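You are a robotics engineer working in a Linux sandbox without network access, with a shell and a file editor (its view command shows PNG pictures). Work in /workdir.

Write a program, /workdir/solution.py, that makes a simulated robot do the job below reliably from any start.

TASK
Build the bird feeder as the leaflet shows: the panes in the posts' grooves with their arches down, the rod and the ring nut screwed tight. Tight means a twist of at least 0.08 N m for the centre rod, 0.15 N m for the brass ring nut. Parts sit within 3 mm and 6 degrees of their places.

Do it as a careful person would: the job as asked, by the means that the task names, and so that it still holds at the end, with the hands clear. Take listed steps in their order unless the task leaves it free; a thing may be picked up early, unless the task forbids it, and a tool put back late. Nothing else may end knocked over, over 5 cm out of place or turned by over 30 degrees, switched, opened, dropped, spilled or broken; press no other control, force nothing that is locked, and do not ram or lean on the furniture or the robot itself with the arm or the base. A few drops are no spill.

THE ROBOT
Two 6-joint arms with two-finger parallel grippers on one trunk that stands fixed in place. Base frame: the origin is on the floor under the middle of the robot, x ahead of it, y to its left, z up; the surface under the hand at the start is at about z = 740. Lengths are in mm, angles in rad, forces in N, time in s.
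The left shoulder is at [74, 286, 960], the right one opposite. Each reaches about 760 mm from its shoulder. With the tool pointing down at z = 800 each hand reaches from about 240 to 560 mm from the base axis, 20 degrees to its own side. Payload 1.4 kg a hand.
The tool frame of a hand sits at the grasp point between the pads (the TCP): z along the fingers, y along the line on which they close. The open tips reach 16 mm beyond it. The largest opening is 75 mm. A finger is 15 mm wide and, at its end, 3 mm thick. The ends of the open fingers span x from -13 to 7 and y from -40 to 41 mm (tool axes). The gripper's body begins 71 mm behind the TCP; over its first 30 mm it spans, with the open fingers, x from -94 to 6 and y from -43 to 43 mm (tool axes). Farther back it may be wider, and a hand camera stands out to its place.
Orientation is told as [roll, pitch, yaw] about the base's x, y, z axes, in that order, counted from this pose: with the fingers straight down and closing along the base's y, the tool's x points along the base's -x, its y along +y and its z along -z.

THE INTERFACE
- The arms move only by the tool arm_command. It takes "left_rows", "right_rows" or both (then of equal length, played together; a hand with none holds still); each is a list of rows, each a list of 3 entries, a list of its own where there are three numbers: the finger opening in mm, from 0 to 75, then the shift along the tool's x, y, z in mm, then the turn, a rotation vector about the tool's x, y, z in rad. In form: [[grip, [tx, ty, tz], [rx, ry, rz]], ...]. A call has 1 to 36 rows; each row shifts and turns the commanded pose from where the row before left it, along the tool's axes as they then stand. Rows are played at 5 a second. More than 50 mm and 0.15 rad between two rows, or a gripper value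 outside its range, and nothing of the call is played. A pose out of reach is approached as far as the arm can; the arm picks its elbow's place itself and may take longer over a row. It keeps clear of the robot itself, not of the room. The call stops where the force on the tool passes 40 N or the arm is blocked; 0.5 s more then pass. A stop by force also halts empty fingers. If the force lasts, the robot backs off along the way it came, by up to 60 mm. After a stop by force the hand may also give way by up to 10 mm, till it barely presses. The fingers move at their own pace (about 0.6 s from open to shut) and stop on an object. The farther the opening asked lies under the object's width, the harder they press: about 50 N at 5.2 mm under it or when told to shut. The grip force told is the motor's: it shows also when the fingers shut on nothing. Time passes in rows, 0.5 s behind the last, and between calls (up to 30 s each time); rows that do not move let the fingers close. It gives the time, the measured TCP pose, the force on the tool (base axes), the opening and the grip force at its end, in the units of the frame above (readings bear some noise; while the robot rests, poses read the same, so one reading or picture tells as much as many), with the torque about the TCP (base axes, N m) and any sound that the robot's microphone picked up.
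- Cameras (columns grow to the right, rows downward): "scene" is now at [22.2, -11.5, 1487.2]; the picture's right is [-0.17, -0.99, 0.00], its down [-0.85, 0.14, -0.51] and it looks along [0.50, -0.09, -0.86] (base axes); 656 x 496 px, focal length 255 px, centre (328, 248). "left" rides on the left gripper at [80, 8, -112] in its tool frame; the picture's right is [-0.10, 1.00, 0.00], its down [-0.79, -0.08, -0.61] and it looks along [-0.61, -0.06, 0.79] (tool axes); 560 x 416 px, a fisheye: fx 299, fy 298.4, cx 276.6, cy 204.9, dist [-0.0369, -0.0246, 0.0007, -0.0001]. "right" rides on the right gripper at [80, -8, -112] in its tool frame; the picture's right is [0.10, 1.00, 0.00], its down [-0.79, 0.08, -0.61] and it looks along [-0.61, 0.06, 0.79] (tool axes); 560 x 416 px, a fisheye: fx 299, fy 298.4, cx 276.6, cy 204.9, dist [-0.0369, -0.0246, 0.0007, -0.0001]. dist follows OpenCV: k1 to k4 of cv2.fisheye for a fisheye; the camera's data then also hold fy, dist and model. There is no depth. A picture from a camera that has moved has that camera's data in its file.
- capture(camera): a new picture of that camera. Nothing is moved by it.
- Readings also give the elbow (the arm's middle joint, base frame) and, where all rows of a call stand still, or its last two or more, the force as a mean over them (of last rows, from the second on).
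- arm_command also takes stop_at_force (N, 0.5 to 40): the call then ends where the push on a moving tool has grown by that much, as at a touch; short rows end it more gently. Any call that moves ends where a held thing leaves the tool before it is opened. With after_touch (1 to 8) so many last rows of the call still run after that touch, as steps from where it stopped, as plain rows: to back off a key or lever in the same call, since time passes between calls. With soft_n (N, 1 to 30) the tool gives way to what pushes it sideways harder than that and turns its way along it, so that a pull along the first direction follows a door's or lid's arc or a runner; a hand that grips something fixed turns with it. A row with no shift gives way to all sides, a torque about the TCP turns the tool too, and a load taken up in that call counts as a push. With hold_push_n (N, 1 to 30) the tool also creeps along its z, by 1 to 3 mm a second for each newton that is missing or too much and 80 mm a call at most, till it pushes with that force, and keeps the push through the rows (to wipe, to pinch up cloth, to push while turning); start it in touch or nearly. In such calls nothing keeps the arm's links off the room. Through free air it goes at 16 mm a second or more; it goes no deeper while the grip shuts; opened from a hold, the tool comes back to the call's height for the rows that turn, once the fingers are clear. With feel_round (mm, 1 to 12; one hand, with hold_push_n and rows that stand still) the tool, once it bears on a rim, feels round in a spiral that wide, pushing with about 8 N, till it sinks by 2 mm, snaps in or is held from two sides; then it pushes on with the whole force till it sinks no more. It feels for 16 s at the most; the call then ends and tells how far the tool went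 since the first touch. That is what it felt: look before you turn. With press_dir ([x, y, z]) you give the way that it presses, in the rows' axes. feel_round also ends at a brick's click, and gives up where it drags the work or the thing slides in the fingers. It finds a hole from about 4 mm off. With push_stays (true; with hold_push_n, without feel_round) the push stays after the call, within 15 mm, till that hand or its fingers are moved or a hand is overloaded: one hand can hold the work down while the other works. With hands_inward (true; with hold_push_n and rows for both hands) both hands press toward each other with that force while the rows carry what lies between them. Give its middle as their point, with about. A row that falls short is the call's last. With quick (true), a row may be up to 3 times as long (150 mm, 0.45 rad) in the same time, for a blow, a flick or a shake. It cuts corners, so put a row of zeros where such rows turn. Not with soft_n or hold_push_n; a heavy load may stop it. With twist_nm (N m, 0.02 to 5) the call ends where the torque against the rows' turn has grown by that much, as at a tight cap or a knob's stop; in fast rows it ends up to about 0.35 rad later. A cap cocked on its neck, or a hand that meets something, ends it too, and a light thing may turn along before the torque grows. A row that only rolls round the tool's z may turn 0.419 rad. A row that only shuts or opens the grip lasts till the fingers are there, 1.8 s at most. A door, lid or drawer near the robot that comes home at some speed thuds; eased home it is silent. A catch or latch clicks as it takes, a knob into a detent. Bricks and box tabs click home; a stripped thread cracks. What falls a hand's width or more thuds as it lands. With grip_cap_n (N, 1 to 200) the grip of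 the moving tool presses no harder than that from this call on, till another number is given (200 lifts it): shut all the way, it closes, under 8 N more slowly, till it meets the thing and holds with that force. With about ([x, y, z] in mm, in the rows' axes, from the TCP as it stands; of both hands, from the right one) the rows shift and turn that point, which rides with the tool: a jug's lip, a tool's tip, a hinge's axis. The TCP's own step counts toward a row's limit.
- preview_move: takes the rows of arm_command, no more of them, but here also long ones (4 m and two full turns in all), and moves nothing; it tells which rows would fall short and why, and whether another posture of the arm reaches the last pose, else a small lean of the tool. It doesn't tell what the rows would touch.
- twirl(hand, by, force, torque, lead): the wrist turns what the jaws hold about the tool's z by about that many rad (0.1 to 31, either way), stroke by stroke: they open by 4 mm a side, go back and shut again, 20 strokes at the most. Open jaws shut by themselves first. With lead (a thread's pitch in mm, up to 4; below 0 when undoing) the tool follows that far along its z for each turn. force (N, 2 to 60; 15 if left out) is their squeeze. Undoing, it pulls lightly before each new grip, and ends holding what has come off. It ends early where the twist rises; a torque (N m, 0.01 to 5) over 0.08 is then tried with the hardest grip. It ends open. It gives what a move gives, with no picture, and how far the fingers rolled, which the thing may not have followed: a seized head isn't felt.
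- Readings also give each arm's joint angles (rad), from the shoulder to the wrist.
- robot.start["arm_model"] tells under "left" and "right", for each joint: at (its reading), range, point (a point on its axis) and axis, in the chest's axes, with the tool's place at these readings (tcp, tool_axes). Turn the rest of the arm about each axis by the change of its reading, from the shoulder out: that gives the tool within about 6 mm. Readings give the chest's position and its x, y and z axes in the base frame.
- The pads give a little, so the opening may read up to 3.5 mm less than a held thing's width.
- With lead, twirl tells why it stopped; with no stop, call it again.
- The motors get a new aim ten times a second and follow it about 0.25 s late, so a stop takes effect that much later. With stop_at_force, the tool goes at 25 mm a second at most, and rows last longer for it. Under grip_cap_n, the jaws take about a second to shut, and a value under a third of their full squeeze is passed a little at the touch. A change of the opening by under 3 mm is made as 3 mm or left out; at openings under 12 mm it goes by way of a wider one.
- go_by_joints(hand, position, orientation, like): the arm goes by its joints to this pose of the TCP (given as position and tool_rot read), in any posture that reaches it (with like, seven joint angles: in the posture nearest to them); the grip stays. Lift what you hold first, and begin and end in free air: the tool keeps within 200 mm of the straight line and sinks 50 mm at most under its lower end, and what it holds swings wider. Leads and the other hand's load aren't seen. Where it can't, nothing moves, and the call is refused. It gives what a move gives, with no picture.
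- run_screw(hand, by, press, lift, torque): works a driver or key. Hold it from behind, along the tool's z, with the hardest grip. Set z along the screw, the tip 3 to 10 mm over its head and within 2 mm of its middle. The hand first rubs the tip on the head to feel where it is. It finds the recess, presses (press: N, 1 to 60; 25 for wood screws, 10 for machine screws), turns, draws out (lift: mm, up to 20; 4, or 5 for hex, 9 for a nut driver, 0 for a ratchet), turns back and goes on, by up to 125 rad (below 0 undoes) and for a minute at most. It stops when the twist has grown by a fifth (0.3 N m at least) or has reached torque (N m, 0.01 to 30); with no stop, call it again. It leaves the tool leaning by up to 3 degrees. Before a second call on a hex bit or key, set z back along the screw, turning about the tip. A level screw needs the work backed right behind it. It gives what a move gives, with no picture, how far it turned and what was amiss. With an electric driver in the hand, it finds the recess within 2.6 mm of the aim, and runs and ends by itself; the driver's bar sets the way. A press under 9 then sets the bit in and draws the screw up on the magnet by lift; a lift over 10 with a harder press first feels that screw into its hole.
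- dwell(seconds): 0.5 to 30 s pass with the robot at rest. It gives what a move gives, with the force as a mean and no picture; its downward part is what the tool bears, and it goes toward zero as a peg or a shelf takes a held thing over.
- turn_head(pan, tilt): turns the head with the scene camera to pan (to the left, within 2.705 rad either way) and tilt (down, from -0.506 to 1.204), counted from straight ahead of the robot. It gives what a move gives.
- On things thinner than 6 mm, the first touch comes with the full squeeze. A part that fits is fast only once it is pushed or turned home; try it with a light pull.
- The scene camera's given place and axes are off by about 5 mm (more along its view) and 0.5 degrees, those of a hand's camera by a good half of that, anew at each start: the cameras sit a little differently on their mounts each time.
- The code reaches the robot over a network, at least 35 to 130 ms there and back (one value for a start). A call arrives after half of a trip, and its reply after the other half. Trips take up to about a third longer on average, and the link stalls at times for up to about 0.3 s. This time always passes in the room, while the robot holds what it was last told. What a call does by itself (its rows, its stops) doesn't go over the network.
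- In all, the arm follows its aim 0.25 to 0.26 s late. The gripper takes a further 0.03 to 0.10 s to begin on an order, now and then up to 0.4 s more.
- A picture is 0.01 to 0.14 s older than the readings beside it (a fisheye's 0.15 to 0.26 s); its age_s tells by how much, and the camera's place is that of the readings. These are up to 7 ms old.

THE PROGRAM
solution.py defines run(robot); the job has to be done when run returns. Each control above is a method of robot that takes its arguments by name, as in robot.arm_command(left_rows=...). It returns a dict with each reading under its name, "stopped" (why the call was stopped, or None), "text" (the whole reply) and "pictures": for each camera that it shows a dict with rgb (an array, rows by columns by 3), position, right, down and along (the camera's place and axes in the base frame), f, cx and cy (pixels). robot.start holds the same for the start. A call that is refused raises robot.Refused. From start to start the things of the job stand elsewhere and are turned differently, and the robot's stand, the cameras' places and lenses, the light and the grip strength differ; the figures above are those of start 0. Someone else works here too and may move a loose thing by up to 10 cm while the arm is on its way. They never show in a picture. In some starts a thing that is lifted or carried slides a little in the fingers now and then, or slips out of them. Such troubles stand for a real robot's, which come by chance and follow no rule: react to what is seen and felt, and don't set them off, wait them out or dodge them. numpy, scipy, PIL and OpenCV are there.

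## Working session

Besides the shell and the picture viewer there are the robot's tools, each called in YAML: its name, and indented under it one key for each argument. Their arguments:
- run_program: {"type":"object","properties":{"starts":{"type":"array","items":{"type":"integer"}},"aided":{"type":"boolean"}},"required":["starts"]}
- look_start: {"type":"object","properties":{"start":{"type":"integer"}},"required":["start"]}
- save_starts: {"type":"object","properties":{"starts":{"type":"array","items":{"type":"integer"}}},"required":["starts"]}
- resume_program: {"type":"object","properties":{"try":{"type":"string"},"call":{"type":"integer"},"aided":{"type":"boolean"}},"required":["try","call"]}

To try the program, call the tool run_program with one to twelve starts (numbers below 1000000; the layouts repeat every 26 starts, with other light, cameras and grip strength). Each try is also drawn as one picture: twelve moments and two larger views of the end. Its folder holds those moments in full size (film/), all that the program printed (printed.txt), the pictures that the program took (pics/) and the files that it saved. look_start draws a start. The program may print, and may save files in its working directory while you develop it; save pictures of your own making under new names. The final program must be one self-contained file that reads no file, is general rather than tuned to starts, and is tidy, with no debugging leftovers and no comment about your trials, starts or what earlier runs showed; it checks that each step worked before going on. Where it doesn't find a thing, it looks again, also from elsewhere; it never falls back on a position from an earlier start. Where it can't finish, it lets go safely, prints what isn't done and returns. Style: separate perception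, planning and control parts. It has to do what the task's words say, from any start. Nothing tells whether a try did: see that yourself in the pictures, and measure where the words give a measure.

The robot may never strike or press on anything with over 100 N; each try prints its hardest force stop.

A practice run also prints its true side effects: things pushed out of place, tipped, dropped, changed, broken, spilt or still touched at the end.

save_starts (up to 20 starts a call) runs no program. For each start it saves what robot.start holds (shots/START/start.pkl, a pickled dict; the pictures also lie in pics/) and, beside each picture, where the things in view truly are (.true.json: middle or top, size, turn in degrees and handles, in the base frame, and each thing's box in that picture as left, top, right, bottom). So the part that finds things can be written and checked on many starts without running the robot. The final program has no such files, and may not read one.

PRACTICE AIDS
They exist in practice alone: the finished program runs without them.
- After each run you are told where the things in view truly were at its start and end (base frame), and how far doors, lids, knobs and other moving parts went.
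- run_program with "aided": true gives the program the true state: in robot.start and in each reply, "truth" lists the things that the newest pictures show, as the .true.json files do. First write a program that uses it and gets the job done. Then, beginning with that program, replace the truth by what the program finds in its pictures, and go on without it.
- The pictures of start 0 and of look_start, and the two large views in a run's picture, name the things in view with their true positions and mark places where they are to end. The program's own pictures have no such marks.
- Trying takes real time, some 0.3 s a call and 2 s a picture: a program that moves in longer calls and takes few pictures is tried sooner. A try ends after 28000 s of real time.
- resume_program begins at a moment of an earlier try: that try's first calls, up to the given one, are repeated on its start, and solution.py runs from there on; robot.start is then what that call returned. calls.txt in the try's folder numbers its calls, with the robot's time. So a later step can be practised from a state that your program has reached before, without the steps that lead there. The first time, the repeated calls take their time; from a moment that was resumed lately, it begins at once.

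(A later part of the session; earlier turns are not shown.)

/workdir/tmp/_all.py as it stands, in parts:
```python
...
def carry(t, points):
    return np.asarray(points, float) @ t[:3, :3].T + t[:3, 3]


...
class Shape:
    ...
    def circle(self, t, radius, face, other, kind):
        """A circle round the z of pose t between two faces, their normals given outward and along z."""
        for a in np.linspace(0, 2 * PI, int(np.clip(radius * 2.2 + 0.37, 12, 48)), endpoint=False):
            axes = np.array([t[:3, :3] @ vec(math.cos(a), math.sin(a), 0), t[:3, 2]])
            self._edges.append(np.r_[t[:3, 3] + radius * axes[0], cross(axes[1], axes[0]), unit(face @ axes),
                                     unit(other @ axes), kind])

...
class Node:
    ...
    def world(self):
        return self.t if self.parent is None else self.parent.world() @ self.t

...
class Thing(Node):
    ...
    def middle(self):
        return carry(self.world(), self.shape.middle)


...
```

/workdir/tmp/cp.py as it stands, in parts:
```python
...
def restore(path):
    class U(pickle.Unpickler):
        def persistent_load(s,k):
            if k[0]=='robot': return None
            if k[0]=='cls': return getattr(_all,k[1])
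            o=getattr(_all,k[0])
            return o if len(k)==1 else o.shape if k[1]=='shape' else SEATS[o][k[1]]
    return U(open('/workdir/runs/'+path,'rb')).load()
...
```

```bash
cd /workdir; cat src/o_fit.py; cat tmp/dev.py tmp/x5.py tmp/lg.sh tmp/cp.py
```

```text
# ======================================================================================================================
# Control: fitting and screwing
# ======================================================================================================================

class Fitter:
    """Puts the thing that an arm holds into a seat, while the other hand's camera watches from the side.

    goal is the thing's pose in the seat, in the base's frame.
    """

    HOVER, MOST_BIAS = 2.5, vec(8, 8, 8, 0.04, 0.04, 0.04)
    RISES, WIND_UPS = (5, 12, 18, 18, 13, 8, 4, 1.5, 0), (0, 0, 1, 0.5, 0, 0, 0, 0, 0)
    TRIES = [(0, 0), (0, 0), (0, 1), (0, -1), (1, 0), (-1, 0)]
    TOPPLE, UNSEATED = vec(0.8, 0.8, 0.5, 0.08, 0.08, 0.05), vec(3, 3, 5, 0.08, 0.08, 0.08)

    def __init__(self, hands, arm, seat, goal):
        self.hands, self.world, self.driver = hands, hands.world, hands.driver
        self.arm, self.onlookers, self.thing, self.kind = arm, [arm], arm.held, arm.held.kind
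        self.seat, self.goal, self.bias = seat, goal, np.zeros(6)
        self.mates = [mate for mate in self.world.of_kind(self.kind.mate)
                      if mate.seat is not None and norm((mate.seat - goal)[:2, 3]) < 70]

    def place(self, height):
        """Where the thing should be at some height over its seat, given how its mates stand."""
        t = self.goal @ shift(0, 0, height)
        if not self.mates:
            return t
        drawn = np.array([mate.seat[:3, 3] - t[:3, 3] for mate in self.mates]) * (1, 1, 0)
        moves = np.array([(mate.t - mate.seat) @ (0, 0, min(t[2, 3] - FLOOR, mate.shape.high[2]), 1)
                          for mate in self.mates])[:, :3] * (1, 1, 0)
        return moved_by(spun(t, t[:3, 3], cross(drawn, moves)[:, 2].sum() / ((drawn ** 2).sum() + 1)), moves.mean(0))

    def tool(self, height):
        return self.world.base.world() @ self.place(height) @ step(self.bias) @ inv(self.thing.t)

    def height(self):
        return relative(self.thing, self.world.base)[2, 3] - self.goal[2, 3]

    def error(self, height):
        return offset(self.place(height), relative(self.thing, self.world.base))

    def miss(self, height, aside):
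        """How far the thing is off its line, in units of its play."""
        error = self.error(height)
        across = np.abs(error[:2] - aside) + (0, self.kind.span * abs(error[5]))
        return max((across / self.kind.play).max(), abs(error[2]) / 1.5)

    def take_in(self, view):
        if self.arm.held:
            self.world.measure_held(view, self.thing)
        for mate in self.mates:
            self.world.measure(view, mate, 0.5, self.TOPPLE if mate.kind is POST else None)

    def sight(self):
        for arm in self.onlookers:
            self.take_in(self.hands.glance(arm)[0])

    def post_witness(self):
        """Sets the other hand's camera, if there is room, where it sees best what the hand's own sees worst."""
        world, arm, witness = self.world, self.arm, self.world.other(self.arm)
        entry = carry(world.base.world() @ self.goal, Z * (self.kind.catches[0] + self.kind.shape.low[2]))
        own = unit((entry - arm.camera.world()[:3, 3]) * (1, 1, 0) - 100 * arm.tool.world()[:3, 0] * (1, 1, 0))
        low = self.tool(self.kind.fall)
        lowered = [node for tool in (low, low @ shift(0, 0, -BACK_OFF)) for node in
                   arm_nodes(arm, arm.inverse(tool)[0], 60)]

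        def wish(postures, sight):
            return travel(postures, witness.q) / 3000 + 1.5 * (sight @ own) ** 2 + 1.5 * np.abs(sight[:, 2] + 0.35)

        ignoring = [self.thing, world.base] + self.mates
        for point, more in ((entry, []), (entry + 20 * Z, arm.fingers)):
            with contextlib.suppress(Trouble):
                distance = 170 + 0.5 * self.thing.shape.radius
                self.take_in(self.hands.look_at(witness, point, distance, ignoring + more, wish, lowered)[0])
                self.onlookers.append(witness)
                return
        self.hands.park(witness)

    def approach(self):
        self.hands.make_room(self.arm)
        self.driver.go(self.arm, posture_for(self.arm, self.tool(self.kind.entry + LIFT)))
        self.take_in(self.hands.glance(self.arm)[0])
        self.world.estimate.doubt(self.thing, 0.2 * World.SLIP, axes=inv(self.thing.t))
        self.post_witness()

    def align(self, height, aside):
        """Comes down to a height again and again, till the readings and then the pictures show the thing on its line."""
        for count in range(9):
            self.driver.sink(self.arm, [self.tool(height + rise) for rise in self.RISES], self.WIND_UPS)
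            if self.miss(height, aside) < 1 + 0.1 * count or count % 4 == 3:
                self.sight()
                if self.miss(height, aside) < 1.1 + 0.1 * count:
                    return
            error = self.error(height) - np.r_[aside, 0, 0, 0, 0]
            self.bias = np.clip(self.bias - (0.9 if count == 0 else 0.6) * error, -self.MOST_BIAS, self.MOST_BIAS)
        if self.miss(height, aside) > 4:
            raise Trouble("the %s doesn't come onto its line" % self.thing.name)

    def probe(self, catch):
        """Goes on down in short steps; tells whether the thing got past a height at which it may catch."""
        for depth in (1.5, 4.0) if self.kind.thread else (1.5, 4.0, 6.5):
            self.driver.sink(self.arm, [self.tool(catch - depth)])
            if self.height() > catch - depth + 2.6:
                return False
        return True

    def stir(self, catch, radius):
        """Slides the thing round in a small circle on what it has caught on; tells whether it then goes on down."""
        tool, middle = self.tool(catch - 4), self.thing.world()[:3, 3]
        swing = radius / max(self.kind.span, 30) if self.kind.span else 0.0
        tools = [moved_by(spun(tool, middle, swing * math.sin(2 * a)), radius * vec(math.cos(a), math.sin(a), 0))
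                 for a in np.linspace(0, 2 * PI, 13)]
        self.driver.follow(self.arm, self.arm.inverse([tool] + tools + [tool])[0], 1.5)
        self.driver.sink(self.arm, [self.tool(catch - 5)])
        return self.height() < catch - 2

    def get_past(self, catch):
        """Goes down past a height at which the thing may catch; tells whether it did."""
        if self.height() > catch + self.HOVER + 4:
            self.descend(catch + self.HOVER)
        return self.probe(catch) or (self.kind.mate is not POST and any(self.stir(catch, r) for r in (1.0, 1.8, 2.6)))

    def descend(self, height):
        """Goes down the line to a height, minding how far the thing is off it."""
        while self.height() > height + 1:
            before = self.height()
            goal = max(height, before - 30)
            self.driver.sink(self.arm, [self.tool(h) for h in np.linspace(before, goal, int((before - goal) / 6) + 2)[1:]])
            if self.height() > goal + 4:
                raise Trouble("the %s sticks on its way down" % self.thing.name)
            if self.kind is PANE:
                self.sight()
            self.bias[:2] -= np.clip(0.6 * self.error(goal)[:2], -1, 1)
            if goal == height:
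                return

    def lower(self):
        kind = self.kind
        self.descend(kind.hover + self.HOVER + self.RISES[0] + 10)
        for aside in self.TRIES:
            self.align(kind.hover + self.HOVER, 1.3 * kind.play * aside)
            if all(self.get_past(catch) for catch in kind.catches):
                self.descend(kind.fall)
                if not kind.fall:
                    self.driver.sink(self.arm, [self.tool(-2.5)])
                return
            self.world.estimate.doubt(self.thing, 0.05 * World.SLIP, axes=inv(self.thing.t))
            for mate in self.mates:
                self.world.estimate.doubt(mate, self.TOPPLE * (0.5, 0.5, 0, 0.05, 0.05, 0.3))
            self.driver.glide(self.arm, moved_by(self.arm.tool.world(), (kind.hover + 8 - self.height()) * Z), 8)
            self.sight()
        raise Trouble("the %s doesn't go in" % self.thing.name)

    def withdraw(self):
        """Takes the thing straight up and out again, if it is still held."""
        if self.arm.held:
            rise = max(self.kind.entry + LIFT - self.height(), 0)
            self.driver.glide(self.arm, moved_by(self.arm.tool.world(), rise * Z), 8)

    def leave(self):
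        """Lets go and sees whether the thing has come to sit in its seat."""
        world, thing = self.world, self.thing
        self.arm.held = None
        world.stand(thing, world.base, self.goal, self.kind.entry, 0.008)
        self.hands.let_go(self.arm, self.arm.gap + 1)
        for node in self.mates + [world.base]:
            world.estimate.doubt(node, (0.4, 0.4, 0, 0, 0, 0.003))
        seen = False
        for arm in self.onlookers[::-1]:
            view = self.hands.glance(arm)[0]
            seen |= world.measure(view, thing, 0.4, self.UNSEATED)
            self.take_in(view)
        if not seen:
            world.estimate.doubt(thing, self.UNSEATED)
            self.hands.find(thing, self.arm)
        if not world.sits(thing, self.seat):
            raise Trouble("the %s doesn't sit in its place" % thing.name)
        thing.seat = self.seat


class Screwer:
    """Screws a thing tight that a fitter has set on its thread; the fingers' squeeze limits the twist."""

    PITCH, PUSH = 1.1, vec(0, 0, -4)

    def __init__(self, hands, thing):
        self.hands, self.world, self.driver = hands, hands.world, hands.driver
        self.thing, self.thread, self.seat = thing, thing.kind.thread, SEATS[thing.kind][0]

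    def on_thread(self):
        way, lean = self.world.misfit(self.thing, self.seat)
        return not self.world.holder(self.thing) and norm(way[:2]) < 5 and way[2] < self.thing.kind.entry and lean < 0.1

    def start(self, t):
        """Makes a first stroke with the hold that brought the thing to pose t on the base, and lets go."""
        thing, world = self.thing, self.world
        arm = world.holder(thing)
        self.hands.make_room(arm)
        tool = world.base.world() @ t @ inv(thing.t)
        postures = plan_stroke(room_for(world, arm), arm, thing, tool, arm.gap + LEAVE_GAP)
        self.driver.follow(arm, postures, 30, self.PUSH)
        self.driver.follow(arm, postures[[-1, -1]], 30)
        t = relative(thing, world.base)
        arm.held = None
        world.stand(thing, world.base, flat(0, 0, t[2, 3], yaw_of(t)), thing.kind.entry, 0.004)
        self.hands.let_go(arm, arm.gap + 1, TAKE_GAP)

    def centre(self, hold):
        """Sets the open fingers round the thing, after a look at it."""
        arm, thing = hold.arm, self.thing
        self.world.measure(self.hands.glance(arm)[0], thing)
        tool = moved_by(self.world.base.world() @ hold.grasp, (thing.t[2, 3] * Z))
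        if norm((arm.tool.world() - tool)[:3, 3]) > 2:
            self.driver.glide_freely(arm, tool, 10)
        return tool

    def stroke(self, hold, postures):
        """Turns the thing once and goes back; gives the twist that the wrist is relieved of as the fingers open."""
        arm, driver = hold.arm, self.driver
        driver.grip(arm, 0, self.thread.squeeze)
        if abs(arm.gap - hold.width) > 4:
            self.hands.let_go(arm, hold.width, TURN_GAP)
            raise Trouble("the fingers shut to %.0f mm on the %s" % (arm.gap, self.thing.name))
        driver.follow(arm, postures, 49)
        wound = driver.twist(arm)
        driver.grip(arm, hold.width + TURN_GAP)
        twist = wound - driver.twist(arm)
        driver.follow(arm, postures[::-1], 49)
        return twist

    def tighten(self):
        world, thing = self.world, self.thing
        hold = plan_screwing(world, thing)
        hold.grasp = turn(Z * yaw_of(thing.t)) @ hold.grasp
        arm, twists = hold.arm, []
        self.hands.make_room(arm)
        self.driver.grips[arm] = hold.width + TURN_GAP
        self.driver.go(arm, posture_for(arm, backed_off(arm, world.base.world() @ shift(*thing.t[:3, 3]) @ hold.grasp)))
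        while len(twists) < 4 or np.mean(twists[-4:]) < self.thread.twist or thing.t[2, 3] > self.seat[2, 3] + 1:
            if len(twists) == 24:
                self.hands.let_go(arm, hold.width, TURN_GAP)
                raise Trouble("the %s doesn't get tight" % thing.name)
            postures = plan_stroke(room_for(world, arm, [thing]), arm, thing, self.centre(hold), hold.width + TURN_GAP)
            twists.append(self.stroke(hold, postures))
            angle = STROKE_STEP * (len(postures) - 1)
            height = max(thing.t[2, 3] - self.PITCH * angle / (2 * PI), self.seat[2, 3])
            thing.t = flat(*thing.t[:2, 3], height, yaw_of(thing.t) - angle)
            world.estimate.doubt(thing, (0, 0, 0.3, 0, 0, 0.2))
        self.hands.let_go(arm, hold.width, TURN_GAP)
        thing.seat = self.seat
# ---- development tail: logging, overlays, checkpoints
import traceback,json,sys
LOG=open('dev.txt','w'); DEPTH=[0]; REC=[None]
def log(*a):
    r=REC[0]; print(f'{r.n:4d} {r.t:6.1f}',' '*DEPTH[0],*a,file=LOG,flush=True)
def short(x):
    if isinstance(x,(Arm,Thing,Kind)): return x.name
    if isinstance(x,Hold): return f'{x.arm.name}{x.grasp[:3,3].round()}z{x.grasp[:3,2].round(2)}'
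    if isinstance(x,np.ndarray): return str(x[:3,3].round(1)) if x.shape==(4,4) else str(x.round(2)) if x.size<=6 else f'<{len(x)}>'
    if isinstance(x,(float,np.floating)): return f'{x:.2f}'
    if isinstance(x,(tuple,list)): return '('+','.join(map(short,x))+')'
    if isinstance(x,(int,str,bool,np.bool_,type(None))): return str(x)
    return '.'
def traced(cls,name,after=None):
    f=getattr(cls,name)
    def g(self,*a,**k):
        log(name,*map(short,a)); DEPTH[0]+=1
        try: r=f(self,*a,**k)
        except Trouble as e:
            if not getattr(e,'told',0): log('TROUBLE',e); e.told=1
            raise
        finally: DEPTH[0]-=1
        if after: after(self,r,*a)
        return r
    setattr(cls,name,g)
os.makedirs('dv',exist_ok=True)
def flush_view():
    if not CUR: return
    im,n=CUR.pop(); cv2.imwrite(f'dv/{n:04d}.jpg',im,[cv2.IMWRITE_JPEG_QUALITY,88])
CUR=[]
_look=Driver.look
def look(self,name):
    flush_view(); v=_look(self,name); im=cv2.resize(v.rgb.astype(np.uint8)[:,:,::-1],None,fx=1.5,fy=1.5,interpolation=cv2.INTER_CUBIC); CUR.append((im,REC[0].n)); return v
Driver.look=look
_try=World.try_fit
def try_fit(self,view,thing,extra=0.,start=None):
    r=_try(self,view,thing,extra,start)
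    if REC[0].n:
        old=thing.t; d=r.result[3]; thing.t=old@step(d); tr=Trace(view,thing,self.blinds()); tr.search(2)
        if r.count>(40 if thing.kind.shape.colour=='wood' else 0):
            log(f' fit{"+" if np.ndim(extra) else ""} {thing.name} {"S" if view.node is self.head_camera else "L" if view.node is self.left.camera else "R"} n{r.count} sh{r.share:.2f} su{r.surprise:.0f} d{d[:3].round(1)}{(d[3:]*1000).round()}')
        if CUR:
            for u,o in zip(tr.pixels,(np.abs(tr.misfit())<1)&(tr.strength>0)): cv2.circle(CUR[0][0],tuple(np.rint(((u+.5)*1.5-.5)*16).astype(int)),12,((0,255,0) if r.share>.45 else (0,255,255)) if o else (0,0,255),-1,cv2.LINE_AA,4)
        thing.t=old
    return r
World.try_fit=try_fit
def globs():
    g={}
    for k,v in globals().items():
        if isinstance(v,Kind): g[id(v)]=(k,); g[id(v.shape)]=(k,'shape')
    for k,v in SEATS.items():
        for i,s in enumerate(v): g[id(s)]=(g[id(k)][0],i)
    return g
def save(job,tag):
    g=globs(); g[id(job.driver.robot)]=('robot',)
    class P(pickle.Pickler):
        def persistent_id(s,o):
            if isinstance(o,type) and o.__module__==Job.__module__: return ('cls',o.__name__)
            return g.get(id(o))
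    r=job.driver.reply; job.driver.reply=None
    with open(f'cp{REC[0].n:04d}.pkl','wb') as f: P(f).dump(job)
    job.driver.reply=r; log('CHECKPOINT',tag)
_insist=Job.insist
def insist(self,action,*a):
    _insist(self,action,*a); save(self,a[0].name if a else 'step')
Job.insist=insist
def upgrade(job):
    W=job.world; W.__dict__.setdefault('refuted',[]); W.plate.shape=plate_shape()
    for a in W.arms: a.__dict__.setdefault('pinch',a.gap)
    return job
def restore(path,robot):
    class U(pickle.Unpickler):
        def persistent_load(s,k):
            if k[0]=='robot': return robot
            if k[0]=='cls': return globals()[k[1]]
            o=globals()[k[0]]
            return o if len(k)==1 else o.shape if k[1]=='shape' else SEATS[o][k[1]]
    return U(open(path,'rb')).load()
def st(arm,d): return f'{arm.name} tcp{arm.tool.world()[:3,3].round(1)} gap{arm.gap:.1f}'
def err(s): h=s.height(); e=s.error(h); return f'h {h:.1f} err{e[:2].round(2)}{(e[3:]*1000).round()} bias{s.bias[:3].round(1)}'
for n in 'search find close_on take hand_over rake put_down drag let_go'.split(): traced(Hands,n)
for n in 'approach align probe stir descend leave'.split(): traced(Fitter,n,lambda s,r,*a: log(' ->',short(r),err(s)))
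for n in 'start tighten'.split(): traced(Screwer,n)
_stroke=Screwer.stroke
def stroke(self,hold,postures):
    r=_stroke(self,hold,postures); log('stroke',len(postures),'twist',round(r,3),'base yaw',round(yaw_of(self.world.base.t),3),'z',round(self.thing.t[2,3]-self.seat[2,3],1)); return r
Screwer.stroke=stroke
for n in 'begin place_base bring install'.split(): traced(Job,n)
_glide=Driver.glide
def glide(self,arm,goal,*a,**k):
    _glide(self,arm,goal,*a,**k); t=arm.tool.world(); log(' glide off',(t[:3,3]-goal[:3,3]).round(1),(rotvec(t[:3,:3]@goal[:3,:3].T)*1000).round())
Driver.glide=glide
_grip=Driver.grip
def grip(self,arm,*a,**k):
    M=self.reply and self.reply[arm.name+'_moment']; w=arm.tool.world(); _grip(self,arm,*a,**k); log(' grip',short(a),st(arm,self),'F',self.reply[arm.name+'_grip_force'],'M',M and M[2],self.reply[arm.name+'_moment'][2],'spring',round(-rotvec(arm.tool.world()[:3,:3]@w[:3,:3].T)[2]*10,2))
Driver.grip=grip
def start_job(robot):
    REC[0]=robot=Recorder(robot)
    if robot.start.get('time',0)>0 or 'arm_model' not in robot.start:
        path,n=open('/workdir/tmp/resume.txt').read().split(); robot.n=int(n)
        return upgrade(restore(f'/workdir/runs/{path}/cp{int(n):04d}.pkl',robot)),True
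    return Job(robot),False
def run(robot):
    job,resumed=start_job(robot)
    try: script(job,resumed)
    except Exception:
        s=traceback.format_exc(); log(s); print(s.strip().splitlines()[-1],job.undone()[:1])
        try: save(job,'failed')
        except Exception: pass
    try: _insist(job,job.clear_hands)
    except Exception: s=traceback.format_exc(); log(s); print('clear:',s.strip().splitlines()[-1])
    flush_view(); r=REC[0]; print('calls',r.n,'sim',round(r.t),'wait',round(r.wait),'cpu',round(time.process_time()))
def script(job,resumed):
    Job.TRIES=3
    if not resumed: return job.build()
    for kind in SEATS:
        while job.world.free_seats(kind): job.insist(job.install,kind)
    job.hands.search([])
#!/bin/bash
# lg.sh RUN FROM TO [extra exclude]
awk -v a=$2 -v b=$3 '$1+0>=a && $1+0<=b' /workdir/runs/$1/dev.txt | grep -v "fit \(post rack\|pane rack\|perch block\|rod block\)\|glide off" | grep -v "${4:-XXXX}" | sed -E 's/^ *([0-9]+) +[0-9.]+ +/\1 /; s/ +/ /g; s/\[ /[/g; s/\.( |\])/\1/g' | cut -c1-120
from lib import *
import lib,_all
def restore(path):
    class U(pickle.Unpickler):
        def persistent_load(s,k):
            if k[0]=='robot': return None
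            if k[0]=='cls': return getattr(_all,k[1])
            o=getattr(_all,k[0])
            return o if len(k)==1 else o.shape if k[1]=='shape' else SEATS[o][k[1]]
    return U(open('/workdir/runs/'+path,'rb')).load()
def views(run,cp,first,pick):
    """yield (call, world, view) for chosen calls with the checkpoint's estimate; first = call number of log entry 0"""
    W=restore(f'{run}/cp{cp:04d}.pkl').world
    for i,(n,kw,r,tag) in enumerate(load(run)):
        if 'left_position' in r: W.read(r)
        if n=='capture' and i+first in pick: yield i+first,W,W.view(kw['camera'],r['pictures'][kw['camera']])
def zoom(view,things,W,point,half=60,scale=5,marks=True):
    c=view.project(point); x0,y0=np.clip(np.rint(c-half).astype(int),0,view.size-2*half)
    im=cv2.resize(view.rgb[y0:y0+2*half,x0:x0+2*half,::-1].astype(np.uint8),None,fx=scale,fy=scale,interpolation=cv2.INTER_CUBIC)
    for t in things:
        for u in Trace(view,t,W.blinds()).pixels: cv2.circle(im,tuple(np.rint(((u-(x0,y0)+.5)*scale-.5)*16).astype(int)),16,(0,255,0),-1,cv2.LINE_AA,4)
    return np.ascontiguousarray(im[::-1,::-1])
```

```bash
cd /workdir; cat src/g_find.py; cat tmp/dv.py tmp/s3.py
```

```text
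# ======================================================================================================================
# Perception: finding things by colour and silhouette
# ======================================================================================================================

# For each colour: the range of hue (degrees), of saturation, and of brightness against the table's.
COLOURS = {"red": (-47, -10, 0.27, 9, -9, 9), "copper": (-52, -20, 0.35, 9, -9, 9), "wood": (-71, -47, 0.22, 9, -9, 9),
           "yellow": (-100, -70, 0.5, 9, -9, 9), "brass": (-105, -66, 0.25, 9, -9, 9),
           "green": (-178, -120, 0.17, 9, -9, 0.1), "glass": (-195, -110, 0.12, 9, 0.08, 9),
           "blue": (-240, -205, 0.36, 9, -9, 0), "table": (-245, -195, 0.13, 0.33, -0.8, 0.3),
           "steel": (-270, 90, 0, 0.11, -0.6, 9), "paper": (-270, 90, 0, 0.14, 0.15, 9)}


class Ground:
    """A view laid out on the table's plane, in square cells: which of them are in sight, and their colours."""

    def __init__(self, view, low, high, cell, robot):
        self.low, self.cell, self.eye = np.asarray(low, float), cell, view.eye()
        x, y = np.meshgrid(np.arange(low[0], high[0], cell), np.arange(low[1], high[1], cell))
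        self.points = np.stack([x, y, np.full_like(x, TABLE)], -1)
        pixels = view.project(self.points)
        self.seen = view.inside(pixels, 2)
        coarse = self.points[::3, ::3]
        hidden = np.zeros(coarse.shape[:2], np.uint8)
        for node in robot:
            back = inv(node.world())
            swell = 15.0 if node.name == "arm" else 0.5 + 0.012 * norm(carry(back, self.eye))
            eye, points = carry(back, self.eye), carry(back, coarse.reshape(-1, 3))
            if in_front(node.shape, eye, points):
                hidden |= node.shape.hides(eye, points, swell).reshape(hidden.shape)
        hidden = cv2.dilate(np.kron(hidden, np.ones((3, 3), np.uint8)), np.ones((3, 3), np.uint8))
        self.seen &= hidden[:x.shape[0], :x.shape[1]] == 0
        r, g, b = np.moveaxis(np.log(view.sample(pixels) + 8), -1, 0)
        tones, usual = np.stack([r - g, b - g, g], -1), vec(-0.17, 0.13, 5.0)
        table = self.seen & (np.abs(tones - usual) < (0.13, 0.11, 0.4)).all(-1)
        if table.sum() > 0.1 * self.seen.sum() + 50:
            tones += usual - np.median(tones[table], 0)
        self.hue = (np.degrees(np.arctan2(tones[..., 1], tones[..., 0])) + 270) % 360 - 270
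        self.saturation, self.light = np.hypot(tones[..., 0], tones[..., 1]), tones[..., 2] - usual[2]

    def mask(self, colour):
        mask = self.seen.copy()
        for values, (low, high) in zip((self.hue, self.saturation, self.light), np.reshape(COLOURS[colour], (3, 2))):
            mask &= (values >= low) & (values <= high)
        return mask.astype(np.uint8)

    def _outlines(self, shape, t):
        """The convex outlines, in cells, that a shape's solids cover."""
        outlines = []
        for _, corners, _ in shape.solids:
            sight = carry(t, corners) - self.eye
            cast = self.eye[:2] + sight[:, :2] * (TABLE - self.eye[2]) / np.minimum(sight[:, 2:], -20)
            outlines.append(cv2.convexHull(((cast - self.low) / self.cell).astype(np.float32))[:, 0])
        return outlines

    @staticmethod
    def _paint(outlines, origin, size):
        image = np.zeros(size[::-1], np.uint8)
        for outline in outlines:
            cv2.fillConvexPoly(image, np.rint(8 * (outline - origin)).astype(np.int32), 1, cv2.LINE_8, 3)
        return image

    def cover(self, node, margin=3.0):
        """Takes the cells out of sight that a known thing covers; on wood, what has a vivid colour still shows."""
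        covered = self._paint(self._outlines(node.shape, node.world()), 0, self.seen.shape[::-1])
        covered = cv2.dilate(covered, disc(margin / self.cell)) > 0
        if node.shape.colour == "wood":
            covered &= (self.mask("green") | self.mask("blue")) == 0
        self.seen &= ~covered

    def match(self, mask, shape, t, reach):
        """The best overlap of a shape's silhouette with a mask, within reach of pose t: (score, pose)."""
        outlines = self._outlines(shape, t)
        ring = max(2, round(5 / self.cell))
        origin = np.floor(np.vstack(outlines).min(0)).astype(int) - ring
        size = np.ceil(np.vstack(outlines).max(0)).astype(int) + ring + 1 - origin
        if size.max() > 400:
            return 0.0, t
        inner = self._paint(outlines, origin, tuple(size))
        border = cv2.dilate(inner, disc(ring)) - inner
        reach = np.ceil(np.divide(reach, self.cell)).astype(int) * np.ones(2, int)
        move = np.c_[np.eye(2), reach - origin]
        colour, seen = (cv2.warpAffine(image, move, tuple(size + 2 * reach), flags=cv2.INTER_NEAREST)
                        for image in (mask, self.seen.view(np.uint8)))
        hit, spill, shown = (cv2.matchTemplate(image, kernel, cv2.TM_CCORR)
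                             for image, kernel in ((colour, inner), (colour, border), (seen, inner)))
        score = hit / (0.6 * shown + 0.4 * inner.sum() + spill)
        row, column = np.unravel_index(score.argmax(), score.shape)
        return float(score.max()), shift(*(vec(column, row) - reach) * self.cell, 0) @ t

    def locate(self, shape, rests):
        """The poses at which a shape best explains the patches of its colour: [(score, pose)], the best first.

        Each rest is a pose of the shape over the table's origin, and the turn after which it looks the same.
        """
        mask = self.mask(shape.colour)
        count, labels, boxes, _ = cv2.connectedComponentsWithStats(cv2.dilate(mask, disc(6 / self.cell)))
        least = 0.15 * ConvexHull(carry(rests[0][0], shape.solids[0][1])[:, :2]).volume / self.cell ** 2
        found = []
        for label in np.flatnonzero(np.bincount(labels[mask > 0], minlength=count) > max(least, 6)):
            middle = np.r_[self.low + (boxes[label, :2] + boxes[label, 2:4] / 2) * self.cell, TABLE]
            reach = boxes[label, 2:4] * self.cell / 2
            for rest, period in rests:
                height = carry(rest, shape.middle)[2]
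                spot = middle + (self.eye - middle) * height / (self.eye[2] - TABLE) - carry(rest, shape.middle)
                pivot = spot + carry(rest, shape.middle)
                yaws = np.arange(0, period, 0.2) if period else [0]
                score, t = max((self.match(mask, shape, spun(pose(spot) @ rest, pivot, yaw), reach) for yaw in yaws),
                               key=first)
                for yaws in ((-0.07, 0, 0.07), (-0.025, 0, 0.025)):
                    score, t = max((self.match(mask, shape, spun(t, carry(t, shape.middle), yaw), 12)
                                    for yaw in (yaws if period else [0])), key=first)
                found.append((score * (1 if rest is rests[0][0] else 0.85), t))
        return sorted(found, key=first, reverse=True)

    def table_sides(self):
        """Between which values of y the table lies."""
        band = (self.points[0, :, 0] > 200) & (self.points[0, :, 0] < 650)
        share = self.mask("table")[:, band].sum(1) / (self.seen[:, band].sum(1) + 10)
        on = np.flatnonzero(cv2.blur(share[:, None], (1, 5))[:, 0] > 0.3)
        return self.points[on[[0, -1]], 0, 1] if len(on) else self.points[[0, -1], 0, 1]

    def leaflet(self, sides):
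        """The ends of the lower edge of the sheet that stands on the table, if there is one."""
        x, y = self.points[..., 0], self.points[..., 1]
        paper = self.mask("paper") & (x > 450) & (x < 900) & (y > sides[0] + 20) & (y < sides[1] - 20)
        paper = cv2.morphologyEx(paper, cv2.MORPH_CLOSE, disc(10 / self.cell))
        paper = cv2.morphologyEx(paper, cv2.MORPH_OPEN, disc(10 / self.cell))
        _, labels, boxes, _ = cv2.connectedComponentsWithStats(paper)
        if len(boxes) < 2 or boxes[1:, 4].max() * self.cell ** 2 < 8000:
            return None
        sheet = self.points[labels == 1 + boxes[1:, 4].argmax()]
        foot = sheet[sheet[:, 0] < sheet[:, 0].min() + 60]
        return foot[:, 0].min(), foot[:, 1].min(), foot[:, 1].max()


def disc(radius):
    return cv2.getStructuringElement(cv2.MORPH_ELLIPSE, (2 * round(radius) + 1,) * 2)


def first(pair):
    return pair[0]


def mark_bounds(world, ground):
    """Notes the table's sides, and as zones to keep out of: the neighbouring tables and the leaflet."""
    world.sides = ground.table_sides()
    boxes = [((300, world.sides[0] - 30, TABLE), (1200, -1500, 950)), ((300, world.sides[1] + 30, TABLE), (1200, 1500, 950))]
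    leaflet = ground.leaflet(world.sides)
    if leaflet:
        boxes.append(((leaflet[0] - 5, leaflet[1] - 10, TABLE), (leaflet[0] + 200, leaflet[2] + 10, 1060)))
    world.zones = [Node(pose(), None, zone_shape(*box), "zone") for box in boxes]


def unexplained(world, view, middle, reach, cell, sought=None):
    """The part of the table round a point that a view shows, without what is known to be there."""
    low, high = np.maximum(middle[:2] - reach, (150, -900)), np.minimum(middle[:2] + reach, (900, 1000))
    ground = Ground(view, low, high, cell, [node for node in world.blinds() if node not in world.things])
    if world.sides is None:
        mark_bounds(world, ground)
    x, y = ground.points[..., 0], ground.points[..., 1]
    ground.seen &= (y > world.sides[0] - 40) & (y < world.sides[1] - 8)
    for zone in world.zones[2:]:
        ground.seen &= (x < zone.shape.low[0] + 5) | (y < zone.shape.low[1])
    for thing in world.things:
        if sought is None or not thing.hangs_on(sought):
            ground.cover(thing, 6)
    return ground


def candidates(world, ground, kind):
    """Where a thing of some kind may be, by its silhouette: [(score, pose, holder or None)], the best first."""
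    if kind in (POST_RACK, PANE_RACK):
        part, _, places = STOCK[kind]
        found = [(score, t, None) for score, t in ground.locate(joined_shape(part.shape, places), [(pose(), PI)])]
    else:
        found = [(score, t, None) for score, t in ground.locate(kind.shape, kind.rests)]
    if kind is PERCH:
        for block, slot in itertools.product(world.of_kind(PERCH_BLOCK), PERCH_SLOTS):
            found.append((ground.match(ground.mask("green"), kind.shape, block.world() @ slot, 8)[0] + 0.1, slot, block))

    def refutals(t, holder):
        middle = carry(Node(t, holder).world(), kind.shape.middle)
        return sum(other is kind and norm(middle - where) < 25 for other, where in world.refuted)

    found = [(score - 0.25 * refutals(t, holder), t, holder) for score, t, holder in found]
    return sorted((each for each in found if each[0] > 0.3), key=first, reverse=True)


def niches(world, thing):
    """The free places near a thing, in holders or on the base, that are made for its kind: [(pose, holder)]."""
    places = [(seat, world.base) for seat in SEATS.get(thing.kind, ()) if world.of_kind(BASE)]
    places += [(t, holder) for holder in world.of_kind(*STOCK) if STOCK[holder.kind][0] is thing.kind
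               for t in STOCK[holder.kind][2]]
    taken = [other.world()[:3, 3] for other in world.of_kind(thing.kind) if other is not thing]
    return [(t, holder) for t, holder in places for at in [(holder.world() @ t)[:3, 3]]
            if norm((at - thing.middle())[:2]) < 90 and all(norm(at - other) > 15 for other in taken)]


def put(world, thing, t, holder, spread):
    """Takes a thing to be at a candidate's place."""
    if holder:
        world.stand(thing, holder, t, STOCK[holder.kind][1] if holder.kind in STOCK else thing.kind.entry)
    else:
        world.lay(thing, t, spread, 0.01 + 4 / max(thing.shape.radius, 20))


WANTED = {POST_RACK: 1, PANE_RACK: 1, BASE: 1, PERCH_BLOCK: 1, FRAME: 1, ROD_BLOCK: 1, ROOF: 1, CONE: 1, PERCH: 4,
          CUP: 2, WASHER: 1, NUT: 1, ROD: 1, POST: 4, PANE: 4}


def missing(world):
    """The kinds of which too few are known; what comes in a holder counts only once that is known."""
    awaited = [STOCK[holder][0] for holder in STOCK if not world.of_kind(holder)]
    return [kind for kind, count in WANTED.items() if len(world.of_kind(kind)) < count and kind not in awaited]


def survey(world, view, middle, reach, cell):
    """Adds the missing things that a view shows round a point."""
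    ground = unexplained(world, view, middle, reach, cell)
    for kind in missing(world):
        while kind in missing(world):
            found = candidates(world, ground, kind)
            if not found:
                break
            _, t, holder = found[0]
            if kind in STOCK:
                t = flat(*t[:3, 3], wrap(yaw_of(t), 2 * PI / kind.folds))
            added = [Thing(kind, t)]
            put(world, added[0], t, holder, 4 * cell)
            if kind in STOCK:
                part, depth, places = STOCK[kind]
                for place in places:
                    added.append(Thing(part, place))
                    world.stand(added[-1], added[0], place, depth)
            world.things += added
            if kind.shape.radius > 70:
                world.measure(view, added[0])
            for thing in added:
                ground.cover(thing, 8)


def rediscover(world, view, thing):
    """Looks for a thing round where it was thought to be; tells whether it was found, and takes in where."""
    was, trials = thing.middle(), []
    ground = unexplained(world, view, was, 130 + thing.shape.radius, 1.5 + thing.shape.radius / 150, thing)
    others = [node for node in world.blinds() if not node.hangs_on(thing)]
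    for score, t, holder in candidates(world, ground, thing.kind)[:4] + [(0.6, *niche) for niche in niches(world, thing)]:
        t = min(t @ thing.kind.spins, key=lambda each: norm(offset(thing.t, each)[3:]))
        double = Node(t, holder, thing.shape)
        belief = Belief(double, np.diag(vec(4, 4, 4, 0.05, 0.05, 0.05) ** 2))
        share = fit(view, double, belief, others + [double], (7, 5, 3, 2)).share()
        if share > 0.45:
            trials.append((score + share - norm(carry(double.world(), thing.shape.middle) - was) / 500, t, double))
    if not trials:
        return False
    _, t, double = max(trials, key=first)
    if thing.parent is double.parent and world.try_fit(view, thing, start=double.t).surprise < 12:
        if world.measure(view, thing, 0.45, start=double.t):
            return True
    put(world, thing, t, double.parent, 20.0)
    return world.measure(view, thing, 0.45, start=double.t)
import sys,cv2,numpy as np,glob,os
run=sys.argv[1]; ims=[]
have=sorted(int(os.path.basename(f)[:4]) for f in glob.glob(f'/workdir/runs/{run}/dv/*.jpg'))
for n in sys.argv[2:]:
    n=min(have,key=lambda k:abs(k-int(n)-.1))
    im=cv2.imread(f'/workdir/runs/{run}/dv/{n:04d}.jpg')
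    im=np.ascontiguousarray(im[::-1,::-1]) if im.shape[1]==840 else cv2.resize(im,(840,624))
    cv2.putText(im,str(n),(5,20),0,.7,(255,255,255),2); ims.append(im)
while len(ims)%2 and len(ims)>1: ims.append(ims[0]*0)
im=np.vstack([np.hstack(ims[i:i+2]) for i in range(0,len(ims),2)])
if len(ims)>2: im=cv2.resize(im,None,fx=.75,fy=.75,interpolation=cv2.INTER_AREA)
cv2.imwrite('/workdir/tmp/o.png',im)
from lib import *
import json
rng=np.random.default_rng(0)
def world_of(s):
    st=pickle.load(open(f'/workdir/shots/{s}/start.pkl','rb')); W=World(st)
    survey(W,W.view('scene',st['pictures']['scene']),vec(500,0,740),1000,2.5); return W
if __name__=='__main__':
  for s in range(20):
    W=world_of(s); out=[]
    for th in W.things:
        if th.kind in STOCK or th.kind in (BASE,PERCH_BLOCK): continue
        c=min(take_costs(W,a,th,[W.base]+[o for o in W.of_kind(th.kind) if o.parent and o.middle()[0]<th.middle()[0]]).min() for a in W.arms)
        r=min(norm((th.middle()-a.foot)[:2]) for a in W.arms)
        if c>2.5: out.append(f'{th.name}{th.middle()[:2].round()} r{r:.0f} {c:.1f}')
    print(s,[k.name for k in missing(W)],'; '.join(out),flush=True)
```

```bash
cd /workdir; for s in 1 2 3 4 5 6 7 8 9 10 11 12; do echo "== $s"; grep -n "TROUBLE\|CHECKPOINT failed" runs/025_start$s/dev.txt | sed -E 's/^[0-9]+: *//; s/ +/ /g' | cut -c1-110; done; ls runs/025_start1
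```

```text
== 1
208 548.5 TROUBLE the rod doesn't get tight
320 802.7 TROUBLE the cup doesn't sit in its place
329 823.0 TROUBLE the right arm stopped: stopped in row 5 (right hand): the held thing left the tool; the comm
336 850.3 TROUBLE the cup is out of reach
336 850.3 TROUBLE the cup is out of reach
336 850.3 CHECKPOINT failed
== 2
93 212.5 TROUBLE the rod wasn't seen in front of the fingers
652 1257.4 TROUBLE the pane doesn't go in
883 1649.8 TROUBLE no way to the seat for the perch
946 1743.8 TROUBLE the right arm stopped: stopped in row 14 (right hand): the held thing left the tool; the co
1014 1837.5 TROUBLE no way to the seat for the perch
1043 1878.6 TROUBLE no free place for the perch
1043 1878.6 CHECKPOINT failed
== 3
198 462.6 TROUBLE no clear way for the left arm
603 1077.5 TROUBLE the frame doesn't go in
672 1164.4 TROUBLE the frame doesn't go in
742 1250.8 TROUBLE the frame doesn't go in
805 1331.7 TROUBLE the frame doesn't go in
805 1331.7 CHECKPOINT failed
== 4
29 72.7 TROUBLE no free place for the frame
29 72.7 TROUBLE no free place for the frame
29 72.7 TROUBLE no free place for the frame
29 72.7 TROUBLE no free place for the frame
29 72.7 CHECKPOINT failed
== 5
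718 1346.1 TROUBLE the fingers shut to 0 mm on the perch
792 1488.5 TROUBLE the fingers shut to 0 mm on the perch
860 1590.5 TROUBLE no way to the seat for the perch
926 1680.7 TROUBLE no way to the seat for the perch
992 1779.8 TROUBLE no way to the seat for the perch
992 1779.8 CHECKPOINT failed
== 6
218 569.0 TROUBLE the rod doesn't get tight
710 1475.7 TROUBLE the fingers shut to 0 mm on the perch
== 7
46 106.6 TROUBLE no free place for the perch
46 106.6 TROUBLE no free place for the perch
46 106.6 TROUBLE no free place for the perch
46 106.6 TROUBLE no free place for the perch
46 106.6 CHECKPOINT failed
== 8
== 9
508 966.5 TROUBLE the pane sticks on its way down
571 1049.7 TROUBLE the pane is out of reach
571 1049.7 TROUBLE the pane is out of reach
571 1049.7 TROUBLE the pane is out of reach
571 1049.7 TROUBLE the pane is out of reach
571 1049.7 CHECKPOINT failed
== 10
229 589.0 TROUBLE the rod doesn't get tight
802 1582.8 TROUBLE the perch is out of reach
839 1650.9 TROUBLE the perch is out of reach
850 1672.2 TROUBLE the perch is out of reach
850 1672.2 TROUBLE the perch is out of reach
850 1672.2 CHECKPOINT failed
== 11
75 167.1 TROUBLE the rod doesn't come onto its line
516 977.8 TROUBLE no way to the seat for the pane
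516 977.8 TROUBLE no way to the seat for the pane
516 977.8 TROUBLE no way to the seat for the pane
516 977.8 TROUBLE no way to the seat for the pane
516 977.8 CHECKPOINT failed
== 12
21 52.5 TROUBLE no way for the base past the holders
21 52.5 TROUBLE no way for the base past the holders
21 52.5 TROUBLE no way for the base past the holders
21 52.5 TROUBLE no way for the base past the holders
21 52.5 CHECKPOINT failed
calls.txt
cp0021.pkl
cp0051.pkl
cp0257.pkl
cp0289.pkl
cp0336.pkl
dev.txt
dv
film
film.png
log.pkl
pics
printed.txt
solution.py
```

```bash
cd /workdir/tmp; cat lib.py; cat ../build.py; cat > top.py <<'EOF'
from cp import *
COL=dict(wood=(120,170,220),steel=(150,150,150),yellow=(0,220,240),blue=(220,100,0),red=(0,0,220),glass=(220,240,180),green=(40,140,40),copper=(60,110,200),brass=(40,190,200),dark=(60,60,60))
def topview(W,extra=(),arms=False,label=''):
    sc=.55; im=np.full((int(900*sc),int(1500*sc),3),255,np.uint8)
    def px(p): return np.c_[(850-p[:,1])*sc,(950-p[:,0])*sc].round().astype(np.int32)
    nodes=W.zones+[W.plate]+sorted(W.things,key=lambda t:t.middle()[2])+list(extra)+(W.left.body+W.right.body if arms else [])
    for n in nodes:
        for _,c,_ in n.shape.solids:
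            h=cv2.convexHull(px(carry(n.world(),c)))
            if n in W.zones or n in extra or n.shape.colour=='dark': cv2.polylines(im,[h],True,(255,0,255) if n in extra else (0,0,0))
            else: cv2.fillConvexPoly(im,h,COL[n.shape.colour]); cv2.polylines(im,[h],True,(0,0,0))
    for a in W.arms:
        for r in (400,700): cv2.circle(im,tuple(int(v) for v in px(a.foot[None])[0]),int(r*sc),(200,200,200))
    cv2.putText(im,label,(5,20),0,.6,(0,0,255),2)
    return im
if __name__=='__main__':
    ims=[topview(restore(p).world,arms=True,label=p) for p in sys.argv[1:]]
    while len(ims)%2 and len(ims)>1: ims.append(ims[0]*0)
    cv2.imwrite('/workdir/tmp/o.png',np.vstack([np.hstack(ims[i:i+2]) for i in range(0,len(ims),2)]))
EOF
python3 top.py 025_start4/cp0029.pkl 025_start7/cp0046.pkl 025_start12/cp0021.pkl 025_start11/cp0516.pkl
```

```text
import glob,pickle,sys,time
_src=''.join(open(f).read() for f in sorted(glob.glob('/workdir/src/[a-z]_*.py')))
open('/workdir/tmp/_all.py','w').write(_src)
from _all import *
np.set_printoptions(precision=3,suppress=True,linewidth=200)
def campose(P): 
    M=np.stack([P['right'],P['down'],P['along']],1); u,_,vt=np.linalg.svd(M); return pose(P['position'],u@vt)
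def draw(view,traces,scale=2,crop=None,flip=True):
    im=cv2.resize(view.rgb.astype(np.uint8)[:,:,::-1],None,fx=scale,fy=scale,interpolation=cv2.INTER_CUBIC)
    for tr in traces:
        if not len(tr.points): continue
        now=view.project(carry(tr.thing.world(),tr.points)); ok=(np.abs(tr.misfit())<1)&(tr.strength>0)
        for u,o in zip(now,ok): cv2.circle(im,tuple(np.rint(((u+.5)*scale-.5)*16).astype(int)),14,(0,255,0) if o else (0,0,255),-1,cv2.LINE_AA,4)
    if flip: im=im[::-1,::-1]
    if crop: im=im[int(crop[1]*scale):int(crop[3]*scale),int(crop[0]*scale):int(crop[2]*scale)]
    return np.ascontiguousarray(im)
def grid(ims,cols,out):
    ims=list(ims)
    while len(ims)%cols: ims.append(np.zeros_like(ims[0]))
    cv2.imwrite(out,np.vstack([np.hstack(ims[i:i+cols]) for i in range(0,len(ims),cols)]))
def load(path):
    out=[]
    with open(path if path.endswith('pkl') else f'/workdir/runs/{path}/log.pkl','rb') as f:
        while True:
            try: x=pickle.load(f)
            except EOFError: break
            for p in x[2].get('pictures',{}).values(): p['rgb']=cv2.imdecode(p['rgb'],1)
            out.append(x)
    return out
import glob,sys
src=''.join(open(f).read() for f in sorted(glob.glob('/workdir/src/[a-z]_*.py')))
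for f in sys.argv[1:]: src+='\n\n'+open(f).read()
compile(src,'solution.py','exec')
open('/workdir/solution.py','w').write(src)
```

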